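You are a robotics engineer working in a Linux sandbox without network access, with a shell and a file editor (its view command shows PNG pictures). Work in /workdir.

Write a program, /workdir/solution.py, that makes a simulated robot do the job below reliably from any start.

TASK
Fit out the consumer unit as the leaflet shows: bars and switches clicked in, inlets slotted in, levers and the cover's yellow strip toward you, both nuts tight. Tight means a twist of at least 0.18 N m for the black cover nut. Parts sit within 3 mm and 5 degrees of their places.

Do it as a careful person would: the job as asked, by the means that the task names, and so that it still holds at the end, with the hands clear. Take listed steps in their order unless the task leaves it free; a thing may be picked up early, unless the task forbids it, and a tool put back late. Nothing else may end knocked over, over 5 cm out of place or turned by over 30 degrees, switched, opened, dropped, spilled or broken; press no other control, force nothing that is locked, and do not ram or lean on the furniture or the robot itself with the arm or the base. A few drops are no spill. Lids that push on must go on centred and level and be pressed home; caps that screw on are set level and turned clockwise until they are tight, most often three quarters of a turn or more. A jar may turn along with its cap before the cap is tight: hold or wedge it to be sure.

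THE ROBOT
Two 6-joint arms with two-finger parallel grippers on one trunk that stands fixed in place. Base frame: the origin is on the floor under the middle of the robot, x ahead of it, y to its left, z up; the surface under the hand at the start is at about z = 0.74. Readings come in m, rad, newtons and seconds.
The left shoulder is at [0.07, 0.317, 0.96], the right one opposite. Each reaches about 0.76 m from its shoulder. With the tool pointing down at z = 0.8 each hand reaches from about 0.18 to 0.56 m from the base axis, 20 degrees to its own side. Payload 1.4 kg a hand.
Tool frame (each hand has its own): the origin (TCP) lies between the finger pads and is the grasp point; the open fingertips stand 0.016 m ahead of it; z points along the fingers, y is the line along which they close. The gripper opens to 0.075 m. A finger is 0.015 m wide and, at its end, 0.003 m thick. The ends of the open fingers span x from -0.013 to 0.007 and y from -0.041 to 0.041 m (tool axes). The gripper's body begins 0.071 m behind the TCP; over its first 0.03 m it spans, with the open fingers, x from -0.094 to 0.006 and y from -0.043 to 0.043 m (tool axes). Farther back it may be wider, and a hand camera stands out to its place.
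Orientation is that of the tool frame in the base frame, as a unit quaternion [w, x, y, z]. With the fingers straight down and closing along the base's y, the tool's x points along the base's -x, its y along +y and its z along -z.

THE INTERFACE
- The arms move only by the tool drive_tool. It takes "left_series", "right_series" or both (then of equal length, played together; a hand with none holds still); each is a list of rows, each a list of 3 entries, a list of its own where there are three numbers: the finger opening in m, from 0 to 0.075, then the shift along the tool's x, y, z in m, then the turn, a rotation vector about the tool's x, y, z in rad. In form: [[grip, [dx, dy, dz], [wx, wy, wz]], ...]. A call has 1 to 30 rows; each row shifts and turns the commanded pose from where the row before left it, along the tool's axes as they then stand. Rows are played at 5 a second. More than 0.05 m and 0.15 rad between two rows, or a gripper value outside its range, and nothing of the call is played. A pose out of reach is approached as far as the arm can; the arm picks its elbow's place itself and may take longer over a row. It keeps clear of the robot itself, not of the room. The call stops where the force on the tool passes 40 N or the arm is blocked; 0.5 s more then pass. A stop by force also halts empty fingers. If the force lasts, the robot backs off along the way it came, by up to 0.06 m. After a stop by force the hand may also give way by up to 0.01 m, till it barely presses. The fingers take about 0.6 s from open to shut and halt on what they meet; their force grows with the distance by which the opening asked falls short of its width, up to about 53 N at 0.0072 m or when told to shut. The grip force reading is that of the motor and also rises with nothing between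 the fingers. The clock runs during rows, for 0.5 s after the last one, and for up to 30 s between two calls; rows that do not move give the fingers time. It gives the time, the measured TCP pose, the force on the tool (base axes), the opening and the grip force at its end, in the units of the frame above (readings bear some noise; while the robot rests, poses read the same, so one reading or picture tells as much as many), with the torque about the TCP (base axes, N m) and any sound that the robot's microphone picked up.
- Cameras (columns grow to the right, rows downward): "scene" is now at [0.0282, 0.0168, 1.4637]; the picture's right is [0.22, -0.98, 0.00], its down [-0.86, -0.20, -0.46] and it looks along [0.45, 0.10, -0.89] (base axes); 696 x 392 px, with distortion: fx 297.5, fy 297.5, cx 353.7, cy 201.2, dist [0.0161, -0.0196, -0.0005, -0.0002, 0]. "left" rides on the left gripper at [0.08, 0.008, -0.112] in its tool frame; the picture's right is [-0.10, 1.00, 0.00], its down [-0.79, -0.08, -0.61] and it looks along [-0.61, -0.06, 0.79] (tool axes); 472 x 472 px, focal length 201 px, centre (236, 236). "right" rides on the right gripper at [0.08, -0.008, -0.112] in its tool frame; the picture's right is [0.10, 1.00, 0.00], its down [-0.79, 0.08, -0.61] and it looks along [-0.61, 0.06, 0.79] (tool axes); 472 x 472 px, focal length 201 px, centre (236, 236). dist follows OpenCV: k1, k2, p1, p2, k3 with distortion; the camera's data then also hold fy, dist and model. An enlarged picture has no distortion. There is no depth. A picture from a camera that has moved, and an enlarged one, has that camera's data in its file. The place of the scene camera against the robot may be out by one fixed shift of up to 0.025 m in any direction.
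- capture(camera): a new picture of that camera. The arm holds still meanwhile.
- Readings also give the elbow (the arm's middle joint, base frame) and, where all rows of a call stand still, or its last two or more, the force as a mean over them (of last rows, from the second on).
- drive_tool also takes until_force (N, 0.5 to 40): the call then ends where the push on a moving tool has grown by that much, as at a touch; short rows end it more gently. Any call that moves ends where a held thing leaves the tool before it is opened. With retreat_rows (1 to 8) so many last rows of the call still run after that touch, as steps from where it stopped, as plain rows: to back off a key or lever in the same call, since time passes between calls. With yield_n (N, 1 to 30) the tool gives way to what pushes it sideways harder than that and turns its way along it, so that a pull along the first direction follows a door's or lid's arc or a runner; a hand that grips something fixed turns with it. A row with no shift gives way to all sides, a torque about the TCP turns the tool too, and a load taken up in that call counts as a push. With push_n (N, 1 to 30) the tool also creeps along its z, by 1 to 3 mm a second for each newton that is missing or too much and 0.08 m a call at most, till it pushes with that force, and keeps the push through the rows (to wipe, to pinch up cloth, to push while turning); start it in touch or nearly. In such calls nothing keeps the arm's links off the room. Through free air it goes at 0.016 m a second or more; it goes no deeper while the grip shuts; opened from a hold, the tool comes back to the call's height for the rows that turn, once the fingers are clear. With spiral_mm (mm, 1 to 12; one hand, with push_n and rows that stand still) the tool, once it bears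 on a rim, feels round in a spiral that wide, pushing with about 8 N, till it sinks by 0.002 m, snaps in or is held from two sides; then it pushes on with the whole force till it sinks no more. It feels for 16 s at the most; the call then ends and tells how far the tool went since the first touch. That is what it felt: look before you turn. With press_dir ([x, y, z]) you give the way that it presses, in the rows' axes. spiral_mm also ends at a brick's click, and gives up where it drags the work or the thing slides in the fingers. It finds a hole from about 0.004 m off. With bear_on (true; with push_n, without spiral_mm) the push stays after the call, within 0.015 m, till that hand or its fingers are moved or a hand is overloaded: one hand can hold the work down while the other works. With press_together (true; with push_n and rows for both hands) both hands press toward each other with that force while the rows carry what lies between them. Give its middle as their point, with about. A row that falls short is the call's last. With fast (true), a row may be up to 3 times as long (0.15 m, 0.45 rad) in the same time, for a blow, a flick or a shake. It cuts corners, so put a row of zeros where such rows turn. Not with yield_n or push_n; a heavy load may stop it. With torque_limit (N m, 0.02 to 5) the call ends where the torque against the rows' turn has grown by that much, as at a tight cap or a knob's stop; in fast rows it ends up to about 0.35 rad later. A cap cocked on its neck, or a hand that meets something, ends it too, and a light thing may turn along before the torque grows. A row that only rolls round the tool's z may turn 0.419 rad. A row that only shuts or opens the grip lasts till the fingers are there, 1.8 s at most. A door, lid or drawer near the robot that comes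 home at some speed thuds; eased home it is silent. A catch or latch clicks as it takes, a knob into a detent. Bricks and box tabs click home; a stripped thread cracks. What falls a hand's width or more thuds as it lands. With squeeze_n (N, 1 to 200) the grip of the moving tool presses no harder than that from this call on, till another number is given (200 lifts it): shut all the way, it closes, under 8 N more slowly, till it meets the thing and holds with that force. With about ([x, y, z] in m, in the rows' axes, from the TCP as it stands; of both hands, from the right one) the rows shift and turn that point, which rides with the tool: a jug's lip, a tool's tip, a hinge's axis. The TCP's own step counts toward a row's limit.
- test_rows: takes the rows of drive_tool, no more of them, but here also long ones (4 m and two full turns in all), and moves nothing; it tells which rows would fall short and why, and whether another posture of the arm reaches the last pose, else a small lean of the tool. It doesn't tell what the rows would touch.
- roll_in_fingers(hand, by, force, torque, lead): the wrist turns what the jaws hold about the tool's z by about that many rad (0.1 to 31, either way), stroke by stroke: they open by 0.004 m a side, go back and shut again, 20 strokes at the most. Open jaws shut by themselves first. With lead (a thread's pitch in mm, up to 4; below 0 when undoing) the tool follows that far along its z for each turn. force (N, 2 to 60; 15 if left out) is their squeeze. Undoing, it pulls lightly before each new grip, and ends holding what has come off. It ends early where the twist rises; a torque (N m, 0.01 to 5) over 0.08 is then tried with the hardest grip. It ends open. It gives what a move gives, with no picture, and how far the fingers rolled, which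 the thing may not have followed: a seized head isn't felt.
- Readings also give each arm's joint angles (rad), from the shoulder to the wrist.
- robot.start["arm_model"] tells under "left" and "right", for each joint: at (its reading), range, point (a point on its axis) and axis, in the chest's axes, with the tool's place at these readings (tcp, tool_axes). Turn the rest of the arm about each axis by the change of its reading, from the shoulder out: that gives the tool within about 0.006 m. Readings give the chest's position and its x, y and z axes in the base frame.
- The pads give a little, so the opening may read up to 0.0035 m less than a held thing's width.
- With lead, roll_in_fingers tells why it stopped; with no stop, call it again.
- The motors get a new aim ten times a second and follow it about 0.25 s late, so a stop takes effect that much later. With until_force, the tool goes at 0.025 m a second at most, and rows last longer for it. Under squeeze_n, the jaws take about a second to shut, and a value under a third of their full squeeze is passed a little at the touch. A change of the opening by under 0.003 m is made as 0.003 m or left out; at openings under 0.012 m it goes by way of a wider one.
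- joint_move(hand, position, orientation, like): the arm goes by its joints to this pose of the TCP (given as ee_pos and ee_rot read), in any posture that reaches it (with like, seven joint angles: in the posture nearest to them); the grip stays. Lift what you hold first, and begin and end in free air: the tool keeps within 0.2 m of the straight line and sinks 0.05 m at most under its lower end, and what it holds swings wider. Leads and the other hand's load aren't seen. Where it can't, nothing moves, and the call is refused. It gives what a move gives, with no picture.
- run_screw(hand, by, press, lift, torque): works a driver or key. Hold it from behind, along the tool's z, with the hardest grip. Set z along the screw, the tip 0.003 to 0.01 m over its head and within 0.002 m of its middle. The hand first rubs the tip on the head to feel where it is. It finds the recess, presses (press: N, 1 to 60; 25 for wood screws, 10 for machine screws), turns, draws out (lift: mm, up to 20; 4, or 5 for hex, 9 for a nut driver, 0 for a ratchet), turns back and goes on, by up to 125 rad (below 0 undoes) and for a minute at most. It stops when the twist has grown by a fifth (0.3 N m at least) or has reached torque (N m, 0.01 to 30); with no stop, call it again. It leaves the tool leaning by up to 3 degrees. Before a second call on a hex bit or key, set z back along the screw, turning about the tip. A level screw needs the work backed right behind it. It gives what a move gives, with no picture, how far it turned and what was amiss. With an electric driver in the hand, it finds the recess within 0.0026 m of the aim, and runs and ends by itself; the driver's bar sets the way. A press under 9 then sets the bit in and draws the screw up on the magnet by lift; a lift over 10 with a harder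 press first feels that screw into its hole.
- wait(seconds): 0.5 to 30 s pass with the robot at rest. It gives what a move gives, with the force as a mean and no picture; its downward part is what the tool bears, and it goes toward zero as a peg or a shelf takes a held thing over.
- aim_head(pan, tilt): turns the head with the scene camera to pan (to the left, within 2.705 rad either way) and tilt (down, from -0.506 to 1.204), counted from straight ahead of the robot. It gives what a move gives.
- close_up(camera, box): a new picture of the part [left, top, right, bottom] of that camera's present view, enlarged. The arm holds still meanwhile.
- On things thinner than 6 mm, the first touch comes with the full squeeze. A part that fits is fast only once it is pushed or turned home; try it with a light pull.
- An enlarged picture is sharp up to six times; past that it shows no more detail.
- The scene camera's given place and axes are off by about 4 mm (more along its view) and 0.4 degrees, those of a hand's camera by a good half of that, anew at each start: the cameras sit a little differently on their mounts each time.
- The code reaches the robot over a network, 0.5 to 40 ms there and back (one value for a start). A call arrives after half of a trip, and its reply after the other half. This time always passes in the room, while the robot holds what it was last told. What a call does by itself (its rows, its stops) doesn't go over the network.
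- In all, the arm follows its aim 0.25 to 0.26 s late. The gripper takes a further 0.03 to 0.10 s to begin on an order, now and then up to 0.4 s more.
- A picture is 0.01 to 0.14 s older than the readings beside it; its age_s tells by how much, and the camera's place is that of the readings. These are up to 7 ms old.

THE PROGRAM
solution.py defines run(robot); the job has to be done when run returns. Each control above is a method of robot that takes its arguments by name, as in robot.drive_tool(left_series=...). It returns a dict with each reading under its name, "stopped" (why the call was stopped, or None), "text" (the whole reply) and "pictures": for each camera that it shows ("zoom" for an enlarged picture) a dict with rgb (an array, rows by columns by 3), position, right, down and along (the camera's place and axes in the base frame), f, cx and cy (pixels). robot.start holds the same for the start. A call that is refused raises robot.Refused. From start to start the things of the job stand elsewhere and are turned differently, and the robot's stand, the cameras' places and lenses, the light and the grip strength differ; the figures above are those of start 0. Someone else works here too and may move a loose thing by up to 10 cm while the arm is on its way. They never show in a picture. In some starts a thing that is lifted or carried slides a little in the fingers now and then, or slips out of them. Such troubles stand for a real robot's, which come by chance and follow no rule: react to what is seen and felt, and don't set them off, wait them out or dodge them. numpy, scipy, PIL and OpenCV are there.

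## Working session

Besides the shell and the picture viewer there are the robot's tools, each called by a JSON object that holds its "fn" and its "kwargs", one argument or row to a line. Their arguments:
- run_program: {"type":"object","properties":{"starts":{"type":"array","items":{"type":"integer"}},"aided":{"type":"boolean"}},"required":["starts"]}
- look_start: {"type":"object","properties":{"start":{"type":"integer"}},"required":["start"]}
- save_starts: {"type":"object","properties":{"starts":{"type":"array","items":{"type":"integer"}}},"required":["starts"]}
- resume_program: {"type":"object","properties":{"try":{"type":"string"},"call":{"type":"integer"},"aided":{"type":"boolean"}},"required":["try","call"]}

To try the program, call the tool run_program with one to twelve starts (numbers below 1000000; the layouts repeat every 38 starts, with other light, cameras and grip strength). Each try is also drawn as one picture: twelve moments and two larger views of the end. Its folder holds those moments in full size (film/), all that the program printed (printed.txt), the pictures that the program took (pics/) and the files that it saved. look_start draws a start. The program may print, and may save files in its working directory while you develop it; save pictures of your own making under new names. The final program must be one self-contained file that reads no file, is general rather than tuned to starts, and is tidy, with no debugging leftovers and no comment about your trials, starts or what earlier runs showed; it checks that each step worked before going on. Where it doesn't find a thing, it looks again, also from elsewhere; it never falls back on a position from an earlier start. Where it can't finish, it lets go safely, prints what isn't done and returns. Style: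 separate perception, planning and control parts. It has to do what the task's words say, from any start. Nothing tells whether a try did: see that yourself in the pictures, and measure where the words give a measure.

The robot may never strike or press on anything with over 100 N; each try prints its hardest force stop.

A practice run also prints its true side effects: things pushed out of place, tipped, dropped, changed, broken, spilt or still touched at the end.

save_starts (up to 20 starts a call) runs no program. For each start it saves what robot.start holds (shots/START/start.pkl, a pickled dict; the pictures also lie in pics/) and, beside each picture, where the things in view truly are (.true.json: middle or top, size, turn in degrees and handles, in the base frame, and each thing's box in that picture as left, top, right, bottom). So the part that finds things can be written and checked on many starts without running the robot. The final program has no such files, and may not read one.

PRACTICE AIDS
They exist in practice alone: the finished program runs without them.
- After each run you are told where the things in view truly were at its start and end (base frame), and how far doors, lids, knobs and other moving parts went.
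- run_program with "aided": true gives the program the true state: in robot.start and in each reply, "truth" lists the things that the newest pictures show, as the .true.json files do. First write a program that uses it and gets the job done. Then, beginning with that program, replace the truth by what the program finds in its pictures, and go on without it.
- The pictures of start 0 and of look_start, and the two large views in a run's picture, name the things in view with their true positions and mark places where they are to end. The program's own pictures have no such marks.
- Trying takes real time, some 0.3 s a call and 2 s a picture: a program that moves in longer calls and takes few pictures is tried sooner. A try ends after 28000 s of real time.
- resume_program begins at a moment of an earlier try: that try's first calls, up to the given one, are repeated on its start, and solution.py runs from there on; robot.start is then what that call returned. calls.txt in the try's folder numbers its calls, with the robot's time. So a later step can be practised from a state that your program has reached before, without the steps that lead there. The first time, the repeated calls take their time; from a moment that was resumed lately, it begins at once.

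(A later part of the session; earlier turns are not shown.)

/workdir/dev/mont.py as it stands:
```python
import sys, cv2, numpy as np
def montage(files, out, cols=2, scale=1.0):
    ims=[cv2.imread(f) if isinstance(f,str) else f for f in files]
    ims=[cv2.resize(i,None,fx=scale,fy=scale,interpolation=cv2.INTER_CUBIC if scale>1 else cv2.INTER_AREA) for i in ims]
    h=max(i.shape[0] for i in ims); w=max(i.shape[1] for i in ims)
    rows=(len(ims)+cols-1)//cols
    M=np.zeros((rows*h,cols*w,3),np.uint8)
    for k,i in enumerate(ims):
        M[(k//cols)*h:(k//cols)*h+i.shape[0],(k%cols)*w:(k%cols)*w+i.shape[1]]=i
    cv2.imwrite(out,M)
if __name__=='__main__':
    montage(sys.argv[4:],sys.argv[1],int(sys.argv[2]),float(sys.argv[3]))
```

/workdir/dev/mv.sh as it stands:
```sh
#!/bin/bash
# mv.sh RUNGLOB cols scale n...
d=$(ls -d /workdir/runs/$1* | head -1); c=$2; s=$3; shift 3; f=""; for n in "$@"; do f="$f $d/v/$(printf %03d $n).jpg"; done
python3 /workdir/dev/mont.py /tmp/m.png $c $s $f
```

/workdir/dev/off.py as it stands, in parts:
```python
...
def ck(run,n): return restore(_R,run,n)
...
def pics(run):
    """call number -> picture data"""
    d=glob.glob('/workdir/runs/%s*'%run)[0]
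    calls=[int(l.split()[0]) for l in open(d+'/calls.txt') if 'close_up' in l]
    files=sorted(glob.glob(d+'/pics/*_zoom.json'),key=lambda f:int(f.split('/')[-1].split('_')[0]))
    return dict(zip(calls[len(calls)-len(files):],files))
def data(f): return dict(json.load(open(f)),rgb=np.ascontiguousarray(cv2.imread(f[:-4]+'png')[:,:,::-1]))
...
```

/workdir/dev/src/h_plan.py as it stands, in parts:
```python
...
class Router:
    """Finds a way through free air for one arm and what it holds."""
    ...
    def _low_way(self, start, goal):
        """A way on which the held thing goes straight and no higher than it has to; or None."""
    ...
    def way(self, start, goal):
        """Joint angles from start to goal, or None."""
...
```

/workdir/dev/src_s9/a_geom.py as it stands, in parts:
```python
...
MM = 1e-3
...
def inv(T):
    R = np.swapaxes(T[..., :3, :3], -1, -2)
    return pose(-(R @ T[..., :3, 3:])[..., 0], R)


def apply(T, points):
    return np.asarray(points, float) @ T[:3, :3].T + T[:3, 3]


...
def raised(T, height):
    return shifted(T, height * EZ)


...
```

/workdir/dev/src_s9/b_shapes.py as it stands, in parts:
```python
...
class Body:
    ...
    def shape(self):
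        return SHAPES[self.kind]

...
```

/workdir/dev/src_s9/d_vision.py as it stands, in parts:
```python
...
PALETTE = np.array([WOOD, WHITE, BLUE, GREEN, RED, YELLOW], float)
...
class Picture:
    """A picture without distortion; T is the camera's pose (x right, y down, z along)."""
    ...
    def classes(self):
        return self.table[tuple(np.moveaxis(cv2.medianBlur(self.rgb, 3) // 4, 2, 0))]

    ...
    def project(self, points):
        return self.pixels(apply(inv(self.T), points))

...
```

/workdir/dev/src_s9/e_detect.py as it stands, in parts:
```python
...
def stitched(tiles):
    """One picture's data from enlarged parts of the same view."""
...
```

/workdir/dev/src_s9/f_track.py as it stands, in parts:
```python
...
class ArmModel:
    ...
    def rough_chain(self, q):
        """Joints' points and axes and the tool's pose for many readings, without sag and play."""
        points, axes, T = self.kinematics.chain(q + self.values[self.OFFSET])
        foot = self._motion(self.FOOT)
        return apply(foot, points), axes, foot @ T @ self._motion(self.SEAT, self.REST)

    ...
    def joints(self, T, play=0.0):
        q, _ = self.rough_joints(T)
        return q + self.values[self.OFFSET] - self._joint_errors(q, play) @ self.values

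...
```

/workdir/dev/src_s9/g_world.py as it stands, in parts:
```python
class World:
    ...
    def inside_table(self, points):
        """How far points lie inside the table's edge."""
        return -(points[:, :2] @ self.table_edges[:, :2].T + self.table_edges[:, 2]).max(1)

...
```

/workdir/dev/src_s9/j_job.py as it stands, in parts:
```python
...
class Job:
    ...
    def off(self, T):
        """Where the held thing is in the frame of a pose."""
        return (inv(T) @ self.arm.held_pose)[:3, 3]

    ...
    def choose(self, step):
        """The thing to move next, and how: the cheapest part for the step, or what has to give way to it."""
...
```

```bash
cd /workdir/dev; python3 mont.py /tmp/m.png 1 0.9 /tmp/c223.png /tmp/c236.png; cat src/c_models.py
```

```text
SIDES = (-1, 1)
UPRIGHT_DISC = (np.pi / 2, 0, 0)

# Places in the unit's frame (mm): x runs along the rail to the right, y away from the robot.
FLOOR, RIM, POST_X, POST_TOP, STUD_TOP = 3.5, 21, 138, 52, 69.5
RAIL_SEAT, PITCH, COVER_SEAT, COVER_TOP = 5.5, 18.2, 22.5, 33
THREAD_START, STUD_FREE = 60.5, 16.5
BAR_X, BAR_Y = (-80, 0, 80), -66
INLET_X, INLET_Y = (-84, -28, 28, 84), 80.1


def switch_shape(modules, colour):
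    """A rail switch standing on its feet, with the lever toward -y."""
    w = 9 * modules - 0.15
    solids = [box(w, 41, (5.6, 44), WHITE), box(w, 22.1, (44, 66), WHITE),
              box(w - 2.1, (-16.7, -10.4), (66, 73), colour), box(w - 2, (-18, 0), (66, 66.4), colour)]
    for s in SIDES:
        foot = (17.8 * s, 41 * s)
        solids.append(Solid([rect(w - 1.5, (20.1 * s, 40 * s), 0), rect(w, foot, 2.5), rect(w, foot, 5.6)], WHITE))
        for x in 18 * (np.arange(modules) - (modules - 1) / 2):
            solids.append(cylinder(x, 32 * s, 3.8, (44, 44.2), STEEL, sharp=False, sides=8))
            solids.append(box((x - 3.9, x + 3.9), (41 * s, 41.2 * s), (20, 30), BLACK))
    if colour == BLUE:
        solids.append(box((4.2, 12.9), (7.2, 16), (66, 67.6), YELLOW))
    return Shape(solids)


def bar_shape(colour):
    solids = [Solid([rect(29, 5.5, 0), rect(30, 6.5, 1), rect(30, 6.5, 16)], colour), box(28, 3.75, (16, 24), BRASS)]
    for x in 9 * (np.arange(6) - 2.5):
        solids.append(cylinder(x, 0, 2.6, (24, 26), STEEL, sharp=False, sides=8))
        solids.append(cylinder(x, 20, 1.95, (-3.85, 3.85), BLACK, sides=8).moved(turn=UPRIGHT_DISC))
    return Shape(solids, 1.2 * MM)


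def inlet_shape():
    return Shape([box(17.3, 6.9, (0, 36), SLATE), box(22, 2, (0, 35), SLATE),
                  cylinder(0, 18, 11.5, (-7.4, 7.4), (190, 180, 170)).moved(turn=UPRIGHT_DISC)], 1.2 * MM)


def nut_shape():
    return Shape([cylinder(0, 0, 12.1, (12.5, 26.4), BLACK), cylinder(0, 0, 9, (0, 2.4), BLACK),
                  cylinder(0, 0, 6.7, (2.4, 12.5), BLACK), cylinder(0, 0, 2.75, (26.4, 26.5), SOOT, sides=8)], MM)


def cover_shape():
    """The cover with its window and the collar round it; the yellow strip lies toward -y."""
    plate, collar = (COVER_TOP - 2.5, COVER_TOP), (COVER_TOP, 46)
    solids = [box(111, (-60, -38), (COVER_TOP, COVER_TOP + 0.2), YELLOW), box(155, (-95, -92), (0, plate[0]), WHITE)]
    for s in SIDES:
        solids += [box(155, (23.5 * s, 95 * s), plate, WHITE), box((111 * s, 155 * s), 23.5, plate, WHITE),
                   box((112 * s, 155 * s), (92, 95), (0, plate[0]), WHITE), box((152 * s, 155 * s), 92, (0, plate[0]), WHITE),
                   box(113.9, (23.5 * s, 26.4 * s), collar, WHITE), box((111 * s, 113.9 * s), 23.5, collar, WHITE),
                   cylinder(POST_X * s, 0, 3.3, (COVER_TOP, COVER_TOP + 0.05), BLACK, sharp=False, sides=8)]
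    return Shape(solids, 2.5 * MM)


def pocket(x, y, half_x, half_y, cheek, top, wall, lead):
    """Two U-shaped guides with a lead-in, which take a part by its ends."""
    levels = ((0, FLOOR), (0, top - lead), (lead, top))
    solids = []
    for s in SIDES:
        end = x + s * (half_x + wall)
        across = (y - half_y - wall, y + half_y + wall)
        solids.append(Solid([rect((x + s * (half_x + d), end), across, z) for d, z in levels], GREY))
        for r in SIDES:
            rings = [rect((x + s * cheek, end), (y + r * (half_y + d), y + r * (half_y + wall)), z) for d, z in levels]
            solids.append(Solid(rings, GREY))
    return solids


def unit_shape():
    solids = [box(155, 95, (0, FLOOR), GREY), box(155, (-95, -92.1), (FLOOR, RIM), GREY),
              box(121, 17.5, (FLOOR, 10.5), STEEL, sharp=False)]
    for s in SIDES:
        stop = [rect((x * s, 118 * s), 22, z) for x, z in ((109.5, FLOOR), (109.5, 25), (112.5, 29.2))]
        solids += [box((152.1 * s, 155 * s), 92.1, (FLOOR, RIM), GREY), Solid(stop, SLATE),
                   box((112 * s, 155 * s), (92.1, 95), (FLOOR, RIM), GREY),
                   box((155 * s, 177 * s), 11.9, (0, FLOOR), GREY),
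                   cylinder(POST_X * s, 0, 7, (FLOOR, POST_TOP), GREY),
                   cylinder(POST_X * s, 0, 2.5, (POST_TOP, STUD_TOP), STEEL, sharp=False, sides=8)]
    for x in BAR_X:
        solids += pocket(x, BAR_Y, 30.3, 6.8, 24.4, 9, 2.7, 2.3)
    for x in INLET_X:
        solids += pocket(x, INLET_Y, 22.3, 2.3, 18.3, 27.2, 3.1, 1.8)
    return Shape(solids, 2.5 * MM)


def finger_shape(side):
    """A finger as its hand's camera sees it, in the tool's axes and with the pad at y = 0."""
    levels = ((-62, -94, 4, 30), (-35, -56, 2.5, 20), (-11, -32.5, 1.3, 8), (15, -6.5, 0, 2.5))
    rings = [[(back, side * inner, z), (5, side * inner, z), (5, side * outer, z), (back, side * (inner + 2), z)][::side]
             for z, back, inner, outer in levels]
    return Shape([Solid(rings[k:k + 2], BLACK, sharp=k == 2) for k in range(3)], MM)


SHAPES = {"finger +": finger_shape(1), "finger -": finger_shape(-1),
          "breaker": switch_shape(1, BLACK), "main switch": switch_shape(2, RED),
          "leakage switch": switch_shape(2, BLUE), "earth bar": bar_shape(GREEN),
          "neutral bar": bar_shape(BLUE), "inlet": inlet_shape(), "nut": nut_shape(),
          "cover": cover_shape(), "unit": unit_shape(),
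          "leaflet": Shape([box(210, (0, 2), (0, 305), WHITE)], 2.5 * MM),
          "trunk": Shape([box((-100, 163), 434, (780, 857), BLACK, False), box((-120, 20), 70, (857, 1400), BLACK)], 1)}
WIDE_SWITCHES, BARS = ("main switch", "leakage switch"), ("earth bar", "neutral bar")
SWITCHES = WIDE_SWITCHES + ("breaker",)
LATCHING = BARS + SWITCHES
WEIGHTS = {"main switch": 2.0, "leakage switch": 2.0, "breaker": 1.1, "earth bar": 0.5, "neutral bar": 0.5,
           "inlet": 0.2, "nut": 0.1, "cover": 2.5}


def resting(kind, up, x=0.0, y=0.0, yaw=0.0):
    """The pose of a thing that rests on the table with this axis up and its middle over x, y."""
    shape = SHAPES[kind]
    R = rot(yaw * EZ) @ Rotation.align_vectors([EZ], [up])[0].as_matrix()
    middle = R @ shape.middle
    return pose((x - middle[0], y - middle[1], TABLE_Z - (shape.corners @ R[2]).min()), R)
```

View /tmp/m.png

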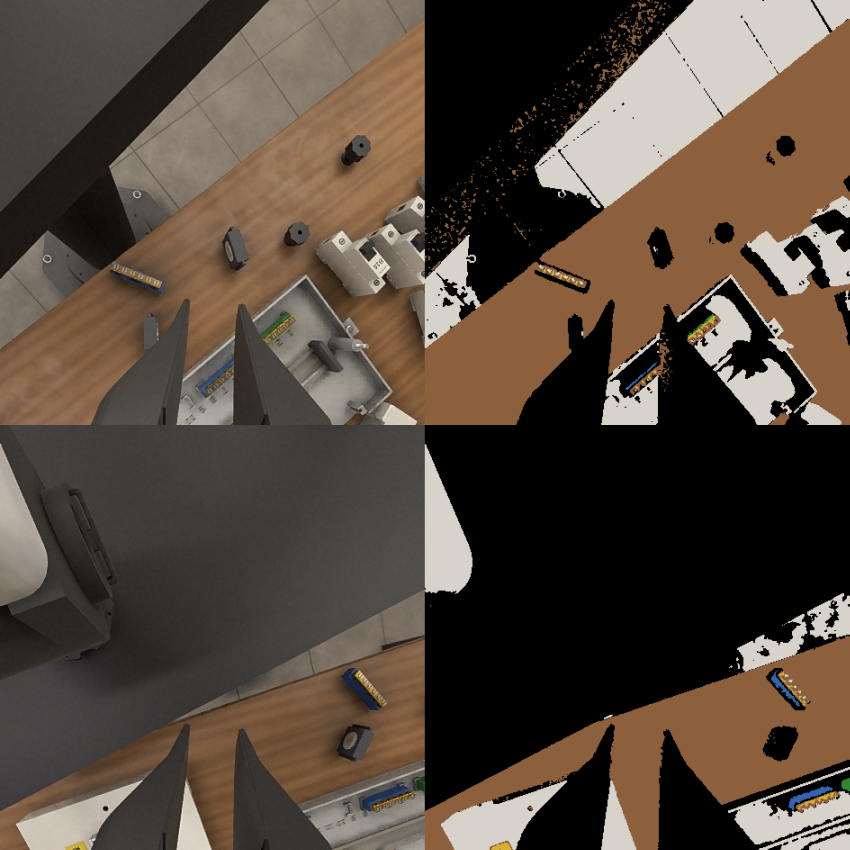

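```bash
cd /workdir/dev; sed -n '900,908p' ../runs/040_start170/calls.txt | cut -c1-1800; cat an14.py | head -40; ls ../runs/040_start170/film
```

```text
900 1397.8 s close_up
901 1399.3 s drive_tool
902 1401.7 s drive_tool
903 1401.7 s close_up
904 1403.7 s drive_tool
905 1404.6 s drive_tool
906 1405.3 s joint_move
907 1411.9 s drive_tool
908 1413.0 s drive_tool
import glob,re,sys
for d in sorted(g for a in sys.argv[1:] for g in glob.glob('/workdir/runs/%s*/log.txt'%a)):
    L=open(d).read().split('\n'); o=[]; n=0; st=part=''
    for i,l in enumerate(L):
        if '(part' in l: part=l; st='lift'
        if '  hold' in l: st='travel'; n+=1
        if 'held (' in l and st=='travel': st='down'
        if 'left the tool' in l and '!!' in l:
            f=next((x for x in L[i:i+14] if 'found [(' in x),'')
            m=re.search(r"found \[\('(.*?)', array\((.*?)\), array\((.*?)\)",f); p=re.search(r'call \d+ (.*?\])',part)
            o.append('   #%d %s %s row%s %s -> %s'%(n,p and p[1],st,re.search(r'row (\d+)',l)[1],'thud'*('thud' in l+L[i+2]),m and m.groups()[1:]))
    if n>8 or o: print(d.split('/')[-2],n,'refits',sum('refit' in l and 'True' in l for l in L),'moved',sum('no longer' in l for l in L)); [print(re.sub(' +',' ',x)) for x in o]
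00_0s.png
01_42s.png
02_100s.png
03_157s.png
04_238s.png
05_381s.png
06_536s.png
07_835s.png
08_979s.png
09_1147s.png
10_1415s.png
11_1659s.png
```

```bash
cd /workdir/dev; ./mv.sh 040_start170 2 0.6 227 228 229 231
```

```text
(no output)
```

View /tmp/m.png

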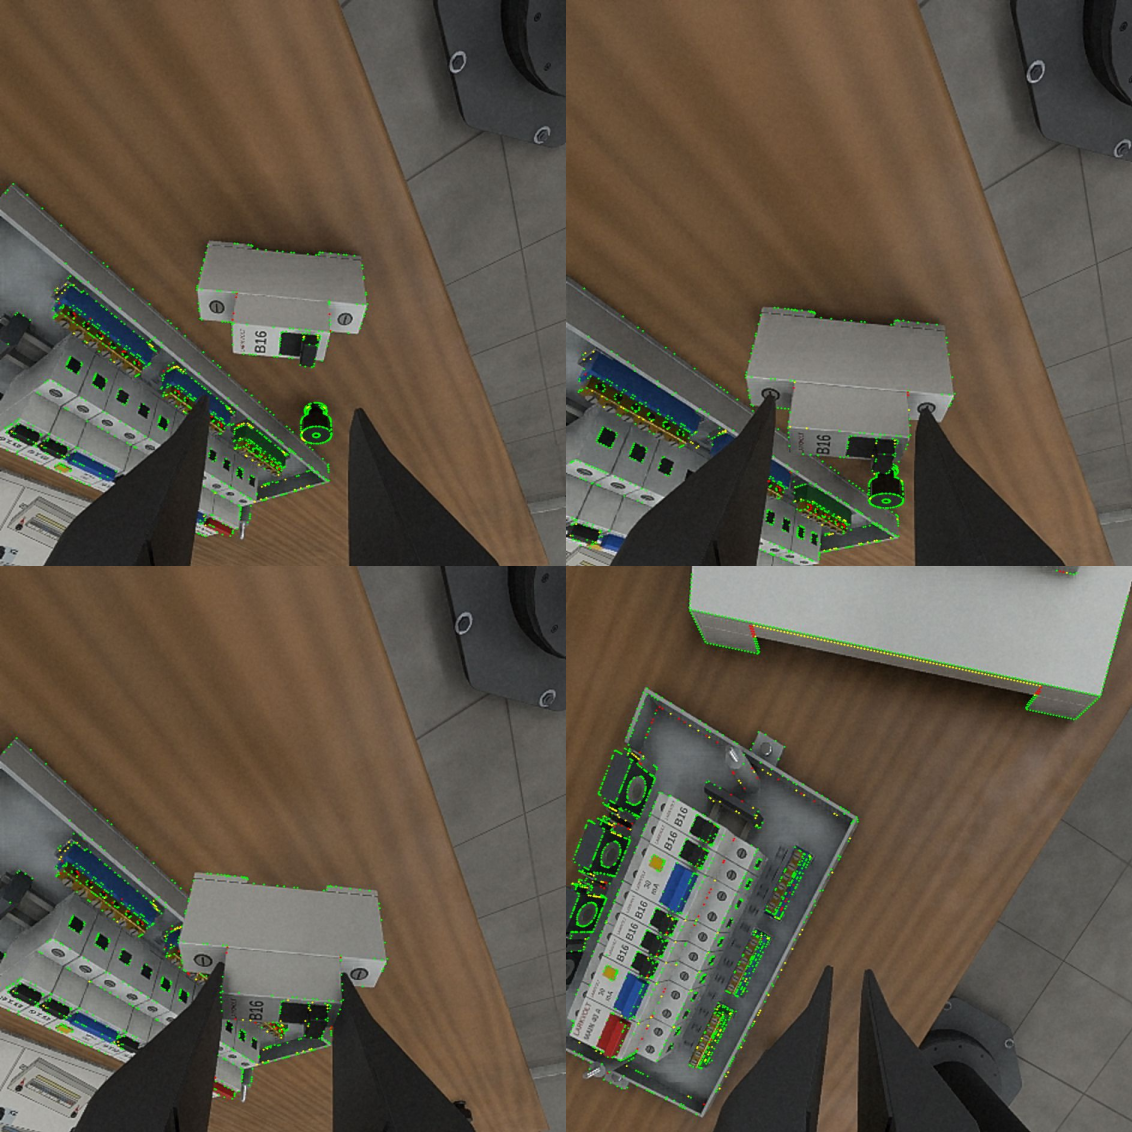

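```bash
cd /workdir/dev; python3 an14.py 03 040 | cut -c1-170; cat > /tmp/a.py <<'E'
exec(open('/workdir/dev/off.py').read())
run='040_start170'; job,step=ck(run,891)[:2]; W=job.world
body,move=job.choose(step); arm=job.arms['right']
print(W.table_edges[W.table_edges[:,0]<-0.9])
W.bodies.remove(body); hold=inv(move.pick)@move.source
R=Router(W,arm.model,0.044,apply(hold,body.shape.points[:150]))
a=arm.model.joints(raised(move.pick,0.06),np.zeros(6)); b=arm.model.joints(raised(move.place,0.06),np.zeros(6))
print(a,b,R._low_way(a,b) is not None)
for q in R.way(a,b):
    T=arm.model.rough_chain(q)[2]@hold; m=apply(T,body.shape.middle); print(q,m/MM,W.inside_table(m[None])/MM,T[2,:3])
E
python3 /tmp/a.py
```

```text
031_start13 28 refits 0 moved 0
031_start27 30 refits 0 moved 0
031_start42 9 refits 0 moved 1
031_start46 14 refits 0 moved 0
031_start50 11 refits 0 moved 0
033_start16 30 refits 0 moved 0
033_start17 27 refits 2 moved 0
033_start18 22 refits 0 moved 0
033_start19 16 refits 0 moved 0
033_start20 36 refits 0 moved 1
033_start23 26 refits 0 moved 0
033_start45 26 refits 1 moved 0
034_start24 23 refits 0 moved 0
034_start28 32 refits 0 moved 0
 #16 breaker [442.6 115.5 776.5] travel row5 -> ('[408.9, 127.9, 776.5]', '[0.0, 0.0, 1.0]')
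 #19 breaker [506.0 228.7 776.5] lift row6 -> ('[504.0, 228.5, 776.5]', '[0.0, 0.0, 1.0]')
 #29 cover [ 464.9 -464.3 763.0] lift row6 -> ('[ 463.3, -464.4, 763.0]', '[0.0, 0.0, 1.0]')
034_start32 32 refits 2 moved 0
034_start37 8 refits 0 moved 0
 #5 neutral bar [344.9 -32.6 746.5] travel row22 thud -> None
034_start53 12 refits 0 moved 0
034_start56 9 refits 0 moved 0
034_start83 20 refits 0 moved 0
036_start2 0 refits 0 moved 0
 #0 breaker [496.3 332.8 776.5] lift row6 -> None
037_start121 15 refits 0 moved 0
037_start21 33 refits 1 moved 0
 #33 nut [311.7 -16.1 753.2] down row21 -> None
 #33 nut [311.7 -16.1 753.2] down row18 -> None
 #33 nut [311.7 -16.1 753.2] down row20 -> None
037_start25 35 refits 0 moved 1
 #34 nut [273.9 295.2 753.2] down row16 -> None
 #34 nut [273.9 295.2 753.2] down row17 -> None
037_start26 33 refits 0 moved 1
037_start29 33 refits 0 moved 0
 #14 leakage switch [641.2 151.8 757.9] lift row9 -> ('[620.5, 188.5, 757.9]', '[1.0, 0.0, 0.0]')
037_start30 33 refits 0 moved 0
037_start78 33 refits 1 moved 0
 #2 neutral bar [362.5 119.4 746.5] lift row5 -> ('[361.2, 117.7, 746.5]', '[0.0, 1.0, 0.0]')
037_start94 27 refits 0 moved 0
 #6 neutral bar [388.9 284.9 746.5] lift row6 -> ('[385.2, 284.6, 746.5]', '[0.0, 1.0, 0.0]')
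039_start132 37 refits 0 moved 0
039_start159 31 refits 0 moved 0
 #29 nut [260.1 475.5 753.2] down row20 -> None
 #29 nut [260.1 475.5 753.2] down row17 -> None
 #29 nut [260.1 475.5 753.2] down row16 -> None
039_start22 13 refits 0 moved 0
 #0 breaker [407.2 278.0 776.5] lift row6 -> ('[422.3, 277.7, 776.5]', '[0.0, 0.0, 1.0]')
039_start31 35 refits 0 moved 0
 #20 breaker [453.1 350.3 776.5] lift row7 -> ('[426.7, 331.9, 776.5]', '[0.0, 0.0, 1.0]')
 #23 leakage switch [400.6 434.4 757.9] lift row6 -> ('[399.0, 438.3, 757.9]', '[1.0, 0.0, 0.0]')
039_start33 30 refits 0 moved 0
039_start34 28 refits 0 moved 0
039_start35 34 refits 0 moved 0
 #33 nut [323.9 45.6 753.2] down row23 -> None
 #34 nut [488.5 408.0 753.2] down row25 -> None
 #34 nut [488.5 408.0 753.2] down row16 -> None
 #34 nut [488.5 408.0 753.2] down row16 -> None
 #34 nut [488.5 408.0 753.2] down row17 -> None
 #34 nut [488.5 408.0 753.2] down row22 -> None
039_start36 22 refits 0 moved 1
 #5 neutral bar [507.2 433.6 746.5] lift row8 -> ('[505.4, 434.2, 746.5]', '[0.0, 1.0, 0.0]')
 #13 breaker [481.3 295.7 776.5] travel row11 -> ('[412.3, 378.4, 776.5]', '[0.0, 0.0, 1.0]')
040_start116 32 refits 0 moved 1
040_start170 32 refits 0 moved 0
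 #17 breaker [374.9 136.1 776.5] lift row6 -> ('[386.9, 91.8, 748.9]', '[-1.0, 0.0, 0.0]')
 #21 breaker [400.0 -75.7 776.5] lift row8 -> ('[375.3, -41.7, 748.9]', '[-1.0, 0.0, 0.0]')
 #32 breaker [ 415.9 -137.0 776.5] travel row7 thud -> None
040_start60 32 refits 2 moved 0
 #21 breaker [484.3 290.8 776.5] lift row7 -> ('[487.3, 328.5, 748.9]', '[-1.0, 0.0, 0.0]')
040_start62 35 refits 0 moved 0
040_start84 34 refits 1 moved 2
 #11 main switch [703.9 206.6 757.9] lift row9 -> ('[690.6, 220.4, 757.9]', '[1.0, 0.0, 0.0]')
 #14 leakage switch [727.3 320.3 757.9] lift row7 -> ('[721.4, 325.2, 757.9]', '[1.0, 0.0, 0.0]')
040_start88 35 refits 0 moved 0
040_start91 36 refits 1 moved 0
 #21 breaker [485.4 262.2 776.5] lift row5 -> ('[487.4, 263.2, 776.5]', '[0.0, 0.0, 1.0]')
[[-0.9 -0.3  0.2]
 [-0.9  0.3  0.0]
 [-0.9  0.4  0.0]
 [-1.0 -0.0  0.2]
 [-1.0 -0.2  0.3]
 [-1.0 -0.2  0.3]
 [-1.0 -0.2  0.3]
 [-1.0 -0.2  0.3]
 [-1.0 -0.2  0.3]]
[ 0.4  0.4  0.2  0.7  0.2 -0.7] [ 0.2  1.1 -1.0  1.3  0.4 -1.5] True
[ 0.4  0.4  0.2  0.7  0.2 -0.7] [ 416.8 -136.2  837.5] [79.6] [-0.0  0.0  1.0]
[ 0.4  0.4  0.2  0.7  0.2 -0.7] [ 416.8 -136.2  841.2] [79.6] [-0.0  0.0  1.0]
[ 0.4  0.4  0.2  0.7  0.2 -0.7] [ 416.9 -136.2  845.0] [79.7] [-0.0  0.0  1.0]
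[ 0.4  0.4  0.2  0.7  0.2 -0.7] [ 416.8 -136.2  848.7] [79.6] [-0.0  0.0  1.0]
[ 0.4  0.4  0.2  0.7  0.2 -0.7] [ 417.4 -136.2  851.9] [80.2] [-0.0  0.0  1.0]
[ 0.4  0.4  0.2  0.7  0.2 -0.7] [ 420.6 -136.6  852.8] [83.3] [-0.0  0.0  1.0]
[ 0.4  0.4  0.2  0.7  0.3 -0.7] [ 424.4 -137.0  853.1] [87.0] [-0.0  0.0  1.0]
[ 0.4  0.4  0.1  0.7  0.3 -0.7] [ 428.2 -137.4  853.3] [90.6] [-0.0  0.0  1.0]
[ 0.3  0.4  0.1  0.7  0.3 -0.7] [ 432.0 -137.8  853.6] [94.3] [-0.0  0.0  1.0]
[ 0.3  0.4  0.1  0.8  0.3 -0.8] [ 435.8 -138.3  853.8] [97.9] [-0.0  0.0  1.0]
[ 0.3  0.4  0.1  0.8  0.3 -0.8] [ 439.5 -138.8  854.0] [101.6] [-0.0  0.0  1.0]
[ 0.3  0.5  0.1  0.8  0.3 -0.8] [ 443.4 -139.2  854.3] [105.3] [-0.0  0.0  1.0]
[ 0.3  0.5  0.1  0.8  0.3 -0.8] [ 447.2 -139.6  854.5] [109.0] [-0.0  0.0  1.0]
[ 0.3  0.5  0.0  0.8  0.3 -0.8] [ 451.0 -140.0  854.8] [112.6] [-0.0  0.0  1.0]
[ 0.3  0.5  0.0  0.8  0.3 -0.8] [ 454.8 -140.4  855.0] [116.3] [-0.0  0.0  1.0]
[ 0.3  0.5 -0.0  0.8  0.3 -0.9] [ 458.6 -140.9  855.2] [119.9] [-0.0  0.0  1.0]
[ 0.3  0.5 -0.0  0.8  0.3 -0.9] [ 462.3 -141.4  855.4] [123.6] [-0.0  0.0  1.0]
[ 0.3  0.5 -0.0  0.8  0.3 -0.9] [ 466.2 -141.8  855.7] [127.3] [-0.0  0.0  1.0]
[ 0.3  0.5 -0.1  0.8  0.3 -0.9] [ 470.0 -142.2  856.0] [131.0] [-0.0  0.1  1.0]
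[ 0.3  0.6 -0.1  0.8  0.3 -0.9] [ 473.8 -142.6  856.3] [134.7] [-0.0  0.1  1.0]
[ 0.3  0.6 -0.1  0.8  0.3 -1.0] [ 477.6 -143.0  856.5] [138.3] [-0.0  0.1  1.0]
[ 0.3  0.6 -0.1  0.9  0.3 -1.0] [ 481.4 -143.5  856.7] [142.0] [-0.0  0.1  1.0]
[ 0.3  0.6 -0.1  0.9  0.3 -1.0] [ 485.1 -143.9  856.9] [145.6] [-0.0  0.1  1.0]
[ 0.3  0.6 -0.2  0.9  0.3 -1.0] [ 489.0 -144.3  857.2] [149.3] [-0.0  0.1  1.0]
[ 0.3  0.6 -0.2  0.9  0.3 -1.0] [ 492.8 -144.7  857.5] [153.1] [-0.0  0.1  1.0]
[ 0.3  0.6 -0.2  0.9  0.3 -1.1] [ 496.7 -145.1  857.8] [156.7] [-0.0  0.1  1.0]
[ 0.3  0.6 -0.2  0.9  0.3 -1.1] [ 500.4 -145.5  858.0] [160.4] [-0.0  0.1  1.0]
[ 0.3  0.6 -0.2  0.9  0.3 -1.1] [ 504.2 -146.0  858.2] [164.0] [-0.0  0.1  1.0]
[ 0.3  0.7 -0.3  0.9  0.3 -1.1] [ 507.9 -146.4  858.4] [167.5] [-0.0  0.1  1.0]
[ 0.3  0.7 -0.3  0.9  0.3 -1.1] [ 511.3 -146.8  858.7] [170.9] [-0.0  0.1  1.0]
[ 0.3  0.7 -0.3  0.9  0.3 -1.1] [ 514.6 -147.1  858.9] [174.1] [-0.0  0.1  1.0]
[ 0.3  0.7 -0.3  1.0  0.3 -1.2] [ 517.9 -147.4  859.2] [177.3] [-0.0  0.1  1.0]
[ 0.3  0.7 -0.3  1.0  0.3 -1.2] [ 521.2 -147.8  859.4] [180.4] [-0.0  0.1  1.0]
[ 0.3  0.7 -0.4  1.0  0.3 -1.2] [ 524.4 -148.2  859.6] [183.6] [-0.0  0.1  1.0]
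[ 0.3  0.7 -0.4  1.0  0.3 -1.2] [ 527.6 -148.6  859.7] [186.6] [-0.0  0.1  1.0]
[ 0.3  0.7 -0.4  1.0  0.3 -1.2] [ 530.8 -149.0  859.9] [189.7] [-0.0  0.1  1.0]
[ 0.3  0.8 -0.4  1.0  0.3 -1.2] [ 534.2 -149.3  860.2] [193.0] [-0.0  0.1  1.0]
[ 0.2  0.8 -0.5  1.0  0.3 -1.2] [ 537.6 -149.6  860.5] [196.3] [-0.0  0.1  1.0]
[ 0.2  0.8 -0.5  1.0  0.3 -1.3] [ 540.9 -149.9  860.7] [199.5] [-0.0  0.1  1.0]
[ 0.2  0.8 -0.5  1.0  0.3 -1.3] [ 544.1 -150.3  860.9] [202.6] [-0.0  0.1  1.0]
[ 0.2  0.8 -0.5  1.1  0.3 -1.3] [ 547.3 -150.6  861.1] [205.7] [-0.0  0.1  1.0]
[ 0.2  0.8 -0.6  1.1  0.3 -1.3] [ 550.5 -151.0  861.3] [208.8] [-0.0  0.1  1.0]
[ 0.2  0.8 -0.6  1.1  0.3 -1.3] [ 553.6 -151.4  861.4] [211.8] [-0.0  0.1  1.0]
[ 0.2  0.9 -0.6  1.1  0.3 -1.3] [ 556.7 -151.7  861.7] [214.8] [-0.0  0.1  1.0]
[ 0.2  0.9 -0.6  1.1  0.3 -1.4] [ 559.8 -151.9  862.0] [217.8] [-0.0  0.1  1.0]
[ 0.2  0.9 -0.7  1.1  0.3 -1.4] [ 562.8 -152.2  862.2] [220.6] [-0.0  0.2  1.0]
[ 0.2  0.9 -0.7  1.1  0.4 -1.4] [ 565.7 -152.5  862.4] [223.4] [-0.0  0.2  1.0]
[ 0.2  0.9 -0.7  1.1  0.4 -1.4] [ 568.5 -152.8  862.6] [226.2] [-0.0  0.2  1.0]
[ 0.2  0.9 -0.7  1.2  0.4 -1.4] [ 571.2 -153.2  862.7] [228.8] [-0.0  0.2  1.0]
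[ 0.2  0.9 -0.8  1.2  0.4 -1.4] [ 573.9 -153.5  862.8] [231.4] [-0.0  0.2  1.0]
[ 0.2  1.0 -0.8  1.2  0.4 -1.4] [ 576.5 -153.9  863.0] [233.9] [-0.0  0.2  1.0]
[ 0.2  1.0 -0.8  1.2  0.4 -1.4] [ 579.0 -153.9  863.3] [236.3] [-0.0  0.2  1.0]
[ 0.2  1.0 -0.9  1.2  0.4 -1.5] [ 581.4 -154.0  863.7] [238.7] [-0.0  0.2  1.0]
[ 0.2  1.0 -0.9  1.2  0.4 -1.5] [ 583.6 -154.0  864.0] [240.9] [-0.0  0.2  1.0]
[ 0.2  1.0 -0.9  1.2  0.4 -1.5] [ 585.8 -154.1  864.3] [243.0] [-0.0  0.2  1.0]
[ 0.2  1.0 -1.0  1.3  0.4 -1.5] [ 587.8 -154.2  864.5] [245.0] [-0.0  0.2  1.0]
[ 0.2  1.1 -1.0  1.3  0.4 -1.5] [ 589.7 -154.4  864.6] [246.8] [-0.0  0.2  1.0]
[ 0.2  1.1 -1.0  1.3  0.4 -1.5] [ 591.5 -154.6  864.8] [248.5] [-0.0  0.2  1.0]
[ 0.2  1.1 -1.1  1.3  0.4 -1.5] [ 593.1 -154.8  864.8] [250.1] [-0.0  0.2  1.0]
[ 0.2  1.1 -1.1  1.3  0.4 -1.5] [ 594.6 -155.1  864.9] [251.5] [-0.0  0.2  1.0]
[ 0.2  1.1 -1.1  1.3  0.4 -1.5] [ 596.0 -155.3  864.8] [252.8] [-0.0  0.2  1.0]
[ 0.2  1.1 -1.2  1.4  0.4 -1.5] [ 597.2 -155.6  864.8] [254.0] [-0.0  0.2  1.0]
[ 0.2  1.2 -1.2  1.4  0.4 -1.5] [ 598.3 -156.0  864.6] [255.1] [-0.0  0.2  1.0]
[ 0.2  1.2 -1.2  1.4  0.4 -1.5] [ 599.2 -156.3  864.1] [255.9] [-0.0  0.2  1.0]
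[ 0.2  1.2 -1.2  1.4  0.4 -1.5] [ 599.6 -156.3  862.4] [256.3] [-0.0  0.2  1.0]
[ 0.2  1.2 -1.2  1.4  0.4 -1.5] [ 599.8 -156.2  860.3] [256.5] [-0.0  0.2  1.0]
[ 0.2  1.2 -1.1  1.3  0.4 -1.5] [ 599.9 -156.2  858.2] [256.6] [-0.0  0.2  1.0]
[ 0.2  1.1 -1.1  1.3  0.4 -1.5] [ 599.9 -156.2  856.1] [256.6] [-0.0  0.2  1.0]
[ 0.2  1.1 -1.1  1.3  0.4 -1.5] [ 599.8 -156.2  853.9] [256.5] [-0.0  0.2  1.0]
[ 0.2  1.1 -1.1  1.3  0.4 -1.5] [ 599.6 -156.3  851.7] [256.3] [-0.0  0.2  1.0]
[ 0.2  1.1 -1.0  1.3  0.4 -1.5] [ 599.3 -156.4  849.5] [256.0] [-0.0  0.2  1.0]
```

```bash
cd /workdir/runs; for p in "116:no longer" "170:not where it should" "62:in the way of" "84:no longer" "88:did not get round" "91:did not close on the neu"; do echo "== $p"; grep -v CK 040_start${p%%:*}/log.txt | grep -B7 -A4 "TROUBLE.*${p#*:}" | sed 's/  */ /g; s/\[ /[/g; s/array//g; s/np.float64//' | cut -c1-150; done
```

```text
== 116:no longer
 830 poke right tilt 12
 834 !! 512 drive_tool heard: snap ['heard']
 834 pressed 15 [0.3 -1.3 18.4] True
 837 latches lacking 0
 837 leakage switch (part 13) call 514 leakage switch [835.7 262.1 757.9] left 6.02 drag tilt 56 23.20 skew 0 lean -0
 850 look #139 l (0.11,63) RR corr [0.0 0.0 0.0] 0.0
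 851 wood leakage switch 0.86 449.10
 851 TROUBLE a leakage switch is no longer where it was
 866 found [('leakage switch', ([763.8, 305.6, 757.9]), ([1.0, 0.0, 0.0]), (0.91, (0.97)))] #140
 866 leakage switch (part 13) call 537 leakage switch [763.8 305.6 757.9] left 4.70 drag tilt 52 23.20 skew 0 lean 0
 873 look #141 l (0.83,444) corr [0.4 0.2 0.9] 0.1
 876 look #142 l (0.72,361) corr [0.2 0.0 -0.1] 0.1
== 170:not where it should
 523 look #92 r (0.81,680) corr [-0.1 -0.6 0.1] 0.1
 523 sits 0.86 0.29
 523 main switch (part 8) call 323 main switch [467.3 430.4 757.9] left 4.23 set down tilt 35 44.20 skew 0 lean 0
 535 look #93 l (0.71,751) corr [-0.1 -0.2 0.6] 0.1
 536 wood main switch 0.54 320.40
 536 wood main switch 0.48 450.05
 536 found [] #94
 536 TROUBLE the main switch is not where it should be
 549 found [('main switch', ([543.8, 480.1, 757.9]), ([1.0, 0.0, 0.0]), (0.92, (0.94)))] #95
 549 main switch (part 8) call 346 main switch [543.8 480.1 757.9] left 5.38 set down tilt 30 44.20 skew 0 lean 0
 555 look #96 l (0.92,171) corr [-0.2 -0.0 0.3] 0.0
 558 look #97 l (0.86,128) corr [-0.0 0.3 0.3] 0.0
== 62:in the way of
1304 look #196 r (0.78,1015) corr [-0.4 0.6 -0.4] 0.1 held (0.84,114)
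1304 hold [0.5 0.0 -0.4 -0.2 -0.3 -0.2] 43.80 w 1.27
1312 look #197 r (0.81,1550) corr [-0.2 0.0 0.2] 0.1 held (0.64,86)
1314 look #198 r (0.80,1347) corr [0.1 -0.4 -0.0] 0.1 held (0.70,75)
1315 hover [2.9 2.6 16.2 0.5 0.1 -0.1]
1317 hover [0.6 1.7 15.3 0.5 0.1 -0.0]
1318 hover [-0.3 1.4 15.3 0.4 0.1 0.0]
1318 TROUBLE something is in the way of the breaker
1329 look #199 r (0.69,1054) corr [-0.3 1.4 -0.3] 0.2 held (0.64,114)
1332 down [-0.5 -0.2 2.0 -0.0 0.0 0.2] w 1.14
1335 look #200 r (0.85,1099) corr [0.9 -0.2 0.5] 0.1
1335 rests (0.88,118)
== 84:no longer
 322 look #52 r (0.80,1101) corr [0.9 0.1 0.3] 0.1
 322 sits 0.89 0.81
 322 latches lacking 0
 323 inlet (part 4) call 190 inlet [365.5 -349.7 758.0] right 1.95 final tilt 35 44.00 skew 0 lean 0
 326 look #53 r (0.86,896) corr [0.4 0.1 0.4] 0.0
 327 wood nut 0.65 320.40
 327 wood nut 0.41 320.40
 327 TROUBLE a nut is no longer where it was
 338 found [('nut', ([604.4, 153.4, 753.2]), ([0.0, 0.0, 1.0]), (0.92, (0.83)))] #54
 339 inlet (part 4) call 208 inlet [366.4 -350.7 758.0] right 1.95 final tilt 35 44.00 skew 0 lean 0
 344 look #55 r (0.85,933) corr [0.3 -0.1 0.4] 0.1
 345 wood nut 0.47 320.40
 345 wood nut 0.72 320.40
 345 TROUBLE a nut is no longer where it was
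 356 found [('nut', ([604.4, 153.3, 753.2]), ([0.0, 0.0, 1.0]), (0.91, (0.85)))] #56
 357 inlet (part 4) call 227 inlet [366.5 -350.6 758.0] right 1.95 final tilt 35 44.00 skew 0 lean 0
 363 look #57 r (0.86,934) corr [0.3 0.3 0.3] 0.1
 364 wood nut 0.53 320.40
== 88:did not get round
 492 sits 0.72 0.59
 494 main switch (part 8) call 296 main switch [685.5 449.3 757.9] left 4.78 set down tilt 40 44.00 skew 0 lean 0
 506 look #86 l (0.90,224) corr [0.4 -0.9 -0.7] 0.1
 510 look #87 l (0.85,137) corr [0.0 0.2 0.4] 0.1
 510 at [-11.7 0.3 -7.0 -1.1 -2.3 -1.4]
 512 look #88 l (0.71,89) corr [-0.5 -0.2 -0.4] 0.1
 512 at [-13.7 0.1 -6.6 -1.6 -2.2 -1.6]
 514 TROUBLE the fingers did not get round the main switch
 525 review main switch 0.34 103
 526 found [('main switch', ([697.7, 450.9, 757.9]), ([1.0, 0.0, 0.0]), (0.94, (0.93)))] #89
 527 main switch (part 8) call 323 main switch [697.7 450.9 757.9] left 5.31 set down tilt 45 44.00 skew 0 lean 0
 534 look #90 l (0.87,130) corr [0.3 -0.4 0.3] 0.0
== 91:did not close on the neu
 238 sits 0.89 0.79
 238 latches lacking 0
 238 neutral bar (part 3) call 134 neutral bar [592.9 289.7 746.5] left 4.30 set down tilt 35 60.00 skew 0 lean 0
 249 look #37 l (0.93,485) corr [0.1 -0.0 1.0] 0.1
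 252 look #38 l (0.56,250) corr [0.3 -0.2 0.4] 0.0
 252 at [2.1 1.3 -0.1 -0.3 0.3 0.3]
 253 opening 0.00
 254 TROUBLE the fingers did not close on the neutral bar
 265 review neutral bar 0.02 148
 266 found [('neutral bar', ([659.1, 278.7, 746.5]), ([0.0, 1.0, 0.0]), (0.85, (0.89)))] #39
 266 neutral bar (part 3) call 160 neutral bar [659.1 278.7 746.5] left 4.59 set down tilt 50 26.00 skew 0 lean 0
 274 look #40 l (0.84,458) corr [-0.0 0.1 0.3] 0.1
```

```bash
cd /workdir/dev; cat > /tmp/a.py <<'E'
exec(open('/workdir/dev/off.py').read())
run='040_start84'; job,step=ck(run,190)[:2]; W=job.world
P=pics(run); print([n for n in P if 190<n<235])
out=[]
for a in (193,212,231):
    a=next(n for n in P if n>=a-1 and n+1 in P and n-1 in P)
    pic=Picture(stitched([data(P[a]),data(P[a+1])]),job.head.colours,job.head.T)
    u,v=pic.project(np.array([.6044,.1534,.76])).astype(int)
    s=np.s_[v-20:v+20,u-20:u+20]
    out.append(np.vstack([pic.rgb[s],np.vstack([PALETTE,[0,0,0]]).astype(np.uint8)[pic.classes[s]]])); print(pic.rgb[v-2,u-6:u+7].tolist())
cv2.imwrite('/tmp/c.png',cv2.resize(np.hstack(out)[:,:,::-1],None,fx=7,fy=7,interpolation=0))
E
python3 /tmp/a.py; python3 mont.py /tmp/m.png 2 0.6 ../runs/040_start88/v/08[678].jpg /tmp/c.png
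```

```text
[192, 193, 194, 197, 198, 199, 200, 201, 202, 203, 204, 205, 206, 207, 208, 211, 212, 213, 216, 217, 218, 219, 220, 221, 222, 223, 224, 225, 226, 227, 230, 231, 232, 234]
[[43, 34, 23], [36, 33, 27], [38, 37, 35], [39, 38, 37], [36, 37, 35], [12, 14, 11], [8, 11, 9], [27, 27, 27], [38, 39, 39], [39, 38, 37], [39, 38, 35], [42, 35, 29], [81, 66, 51]]
[[48, 40, 27], [39, 34, 30], [36, 37, 35], [38, 38, 37], [36, 37, 36], [12, 12, 11], [10, 9, 8], [26, 26, 24], [35, 34, 33], [35, 35, 33], [35, 35, 32], [41, 37, 29], [80, 69, 52]]
[[45, 34, 24], [34, 30, 24], [36, 36, 33], [36, 35, 35], [36, 37, 37], [15, 17, 16], [9, 8, 7], [25, 24, 24], [38, 38, 40], [36, 38, 36], [36, 36, 32], [44, 36, 29], [81, 67, 51]]
```

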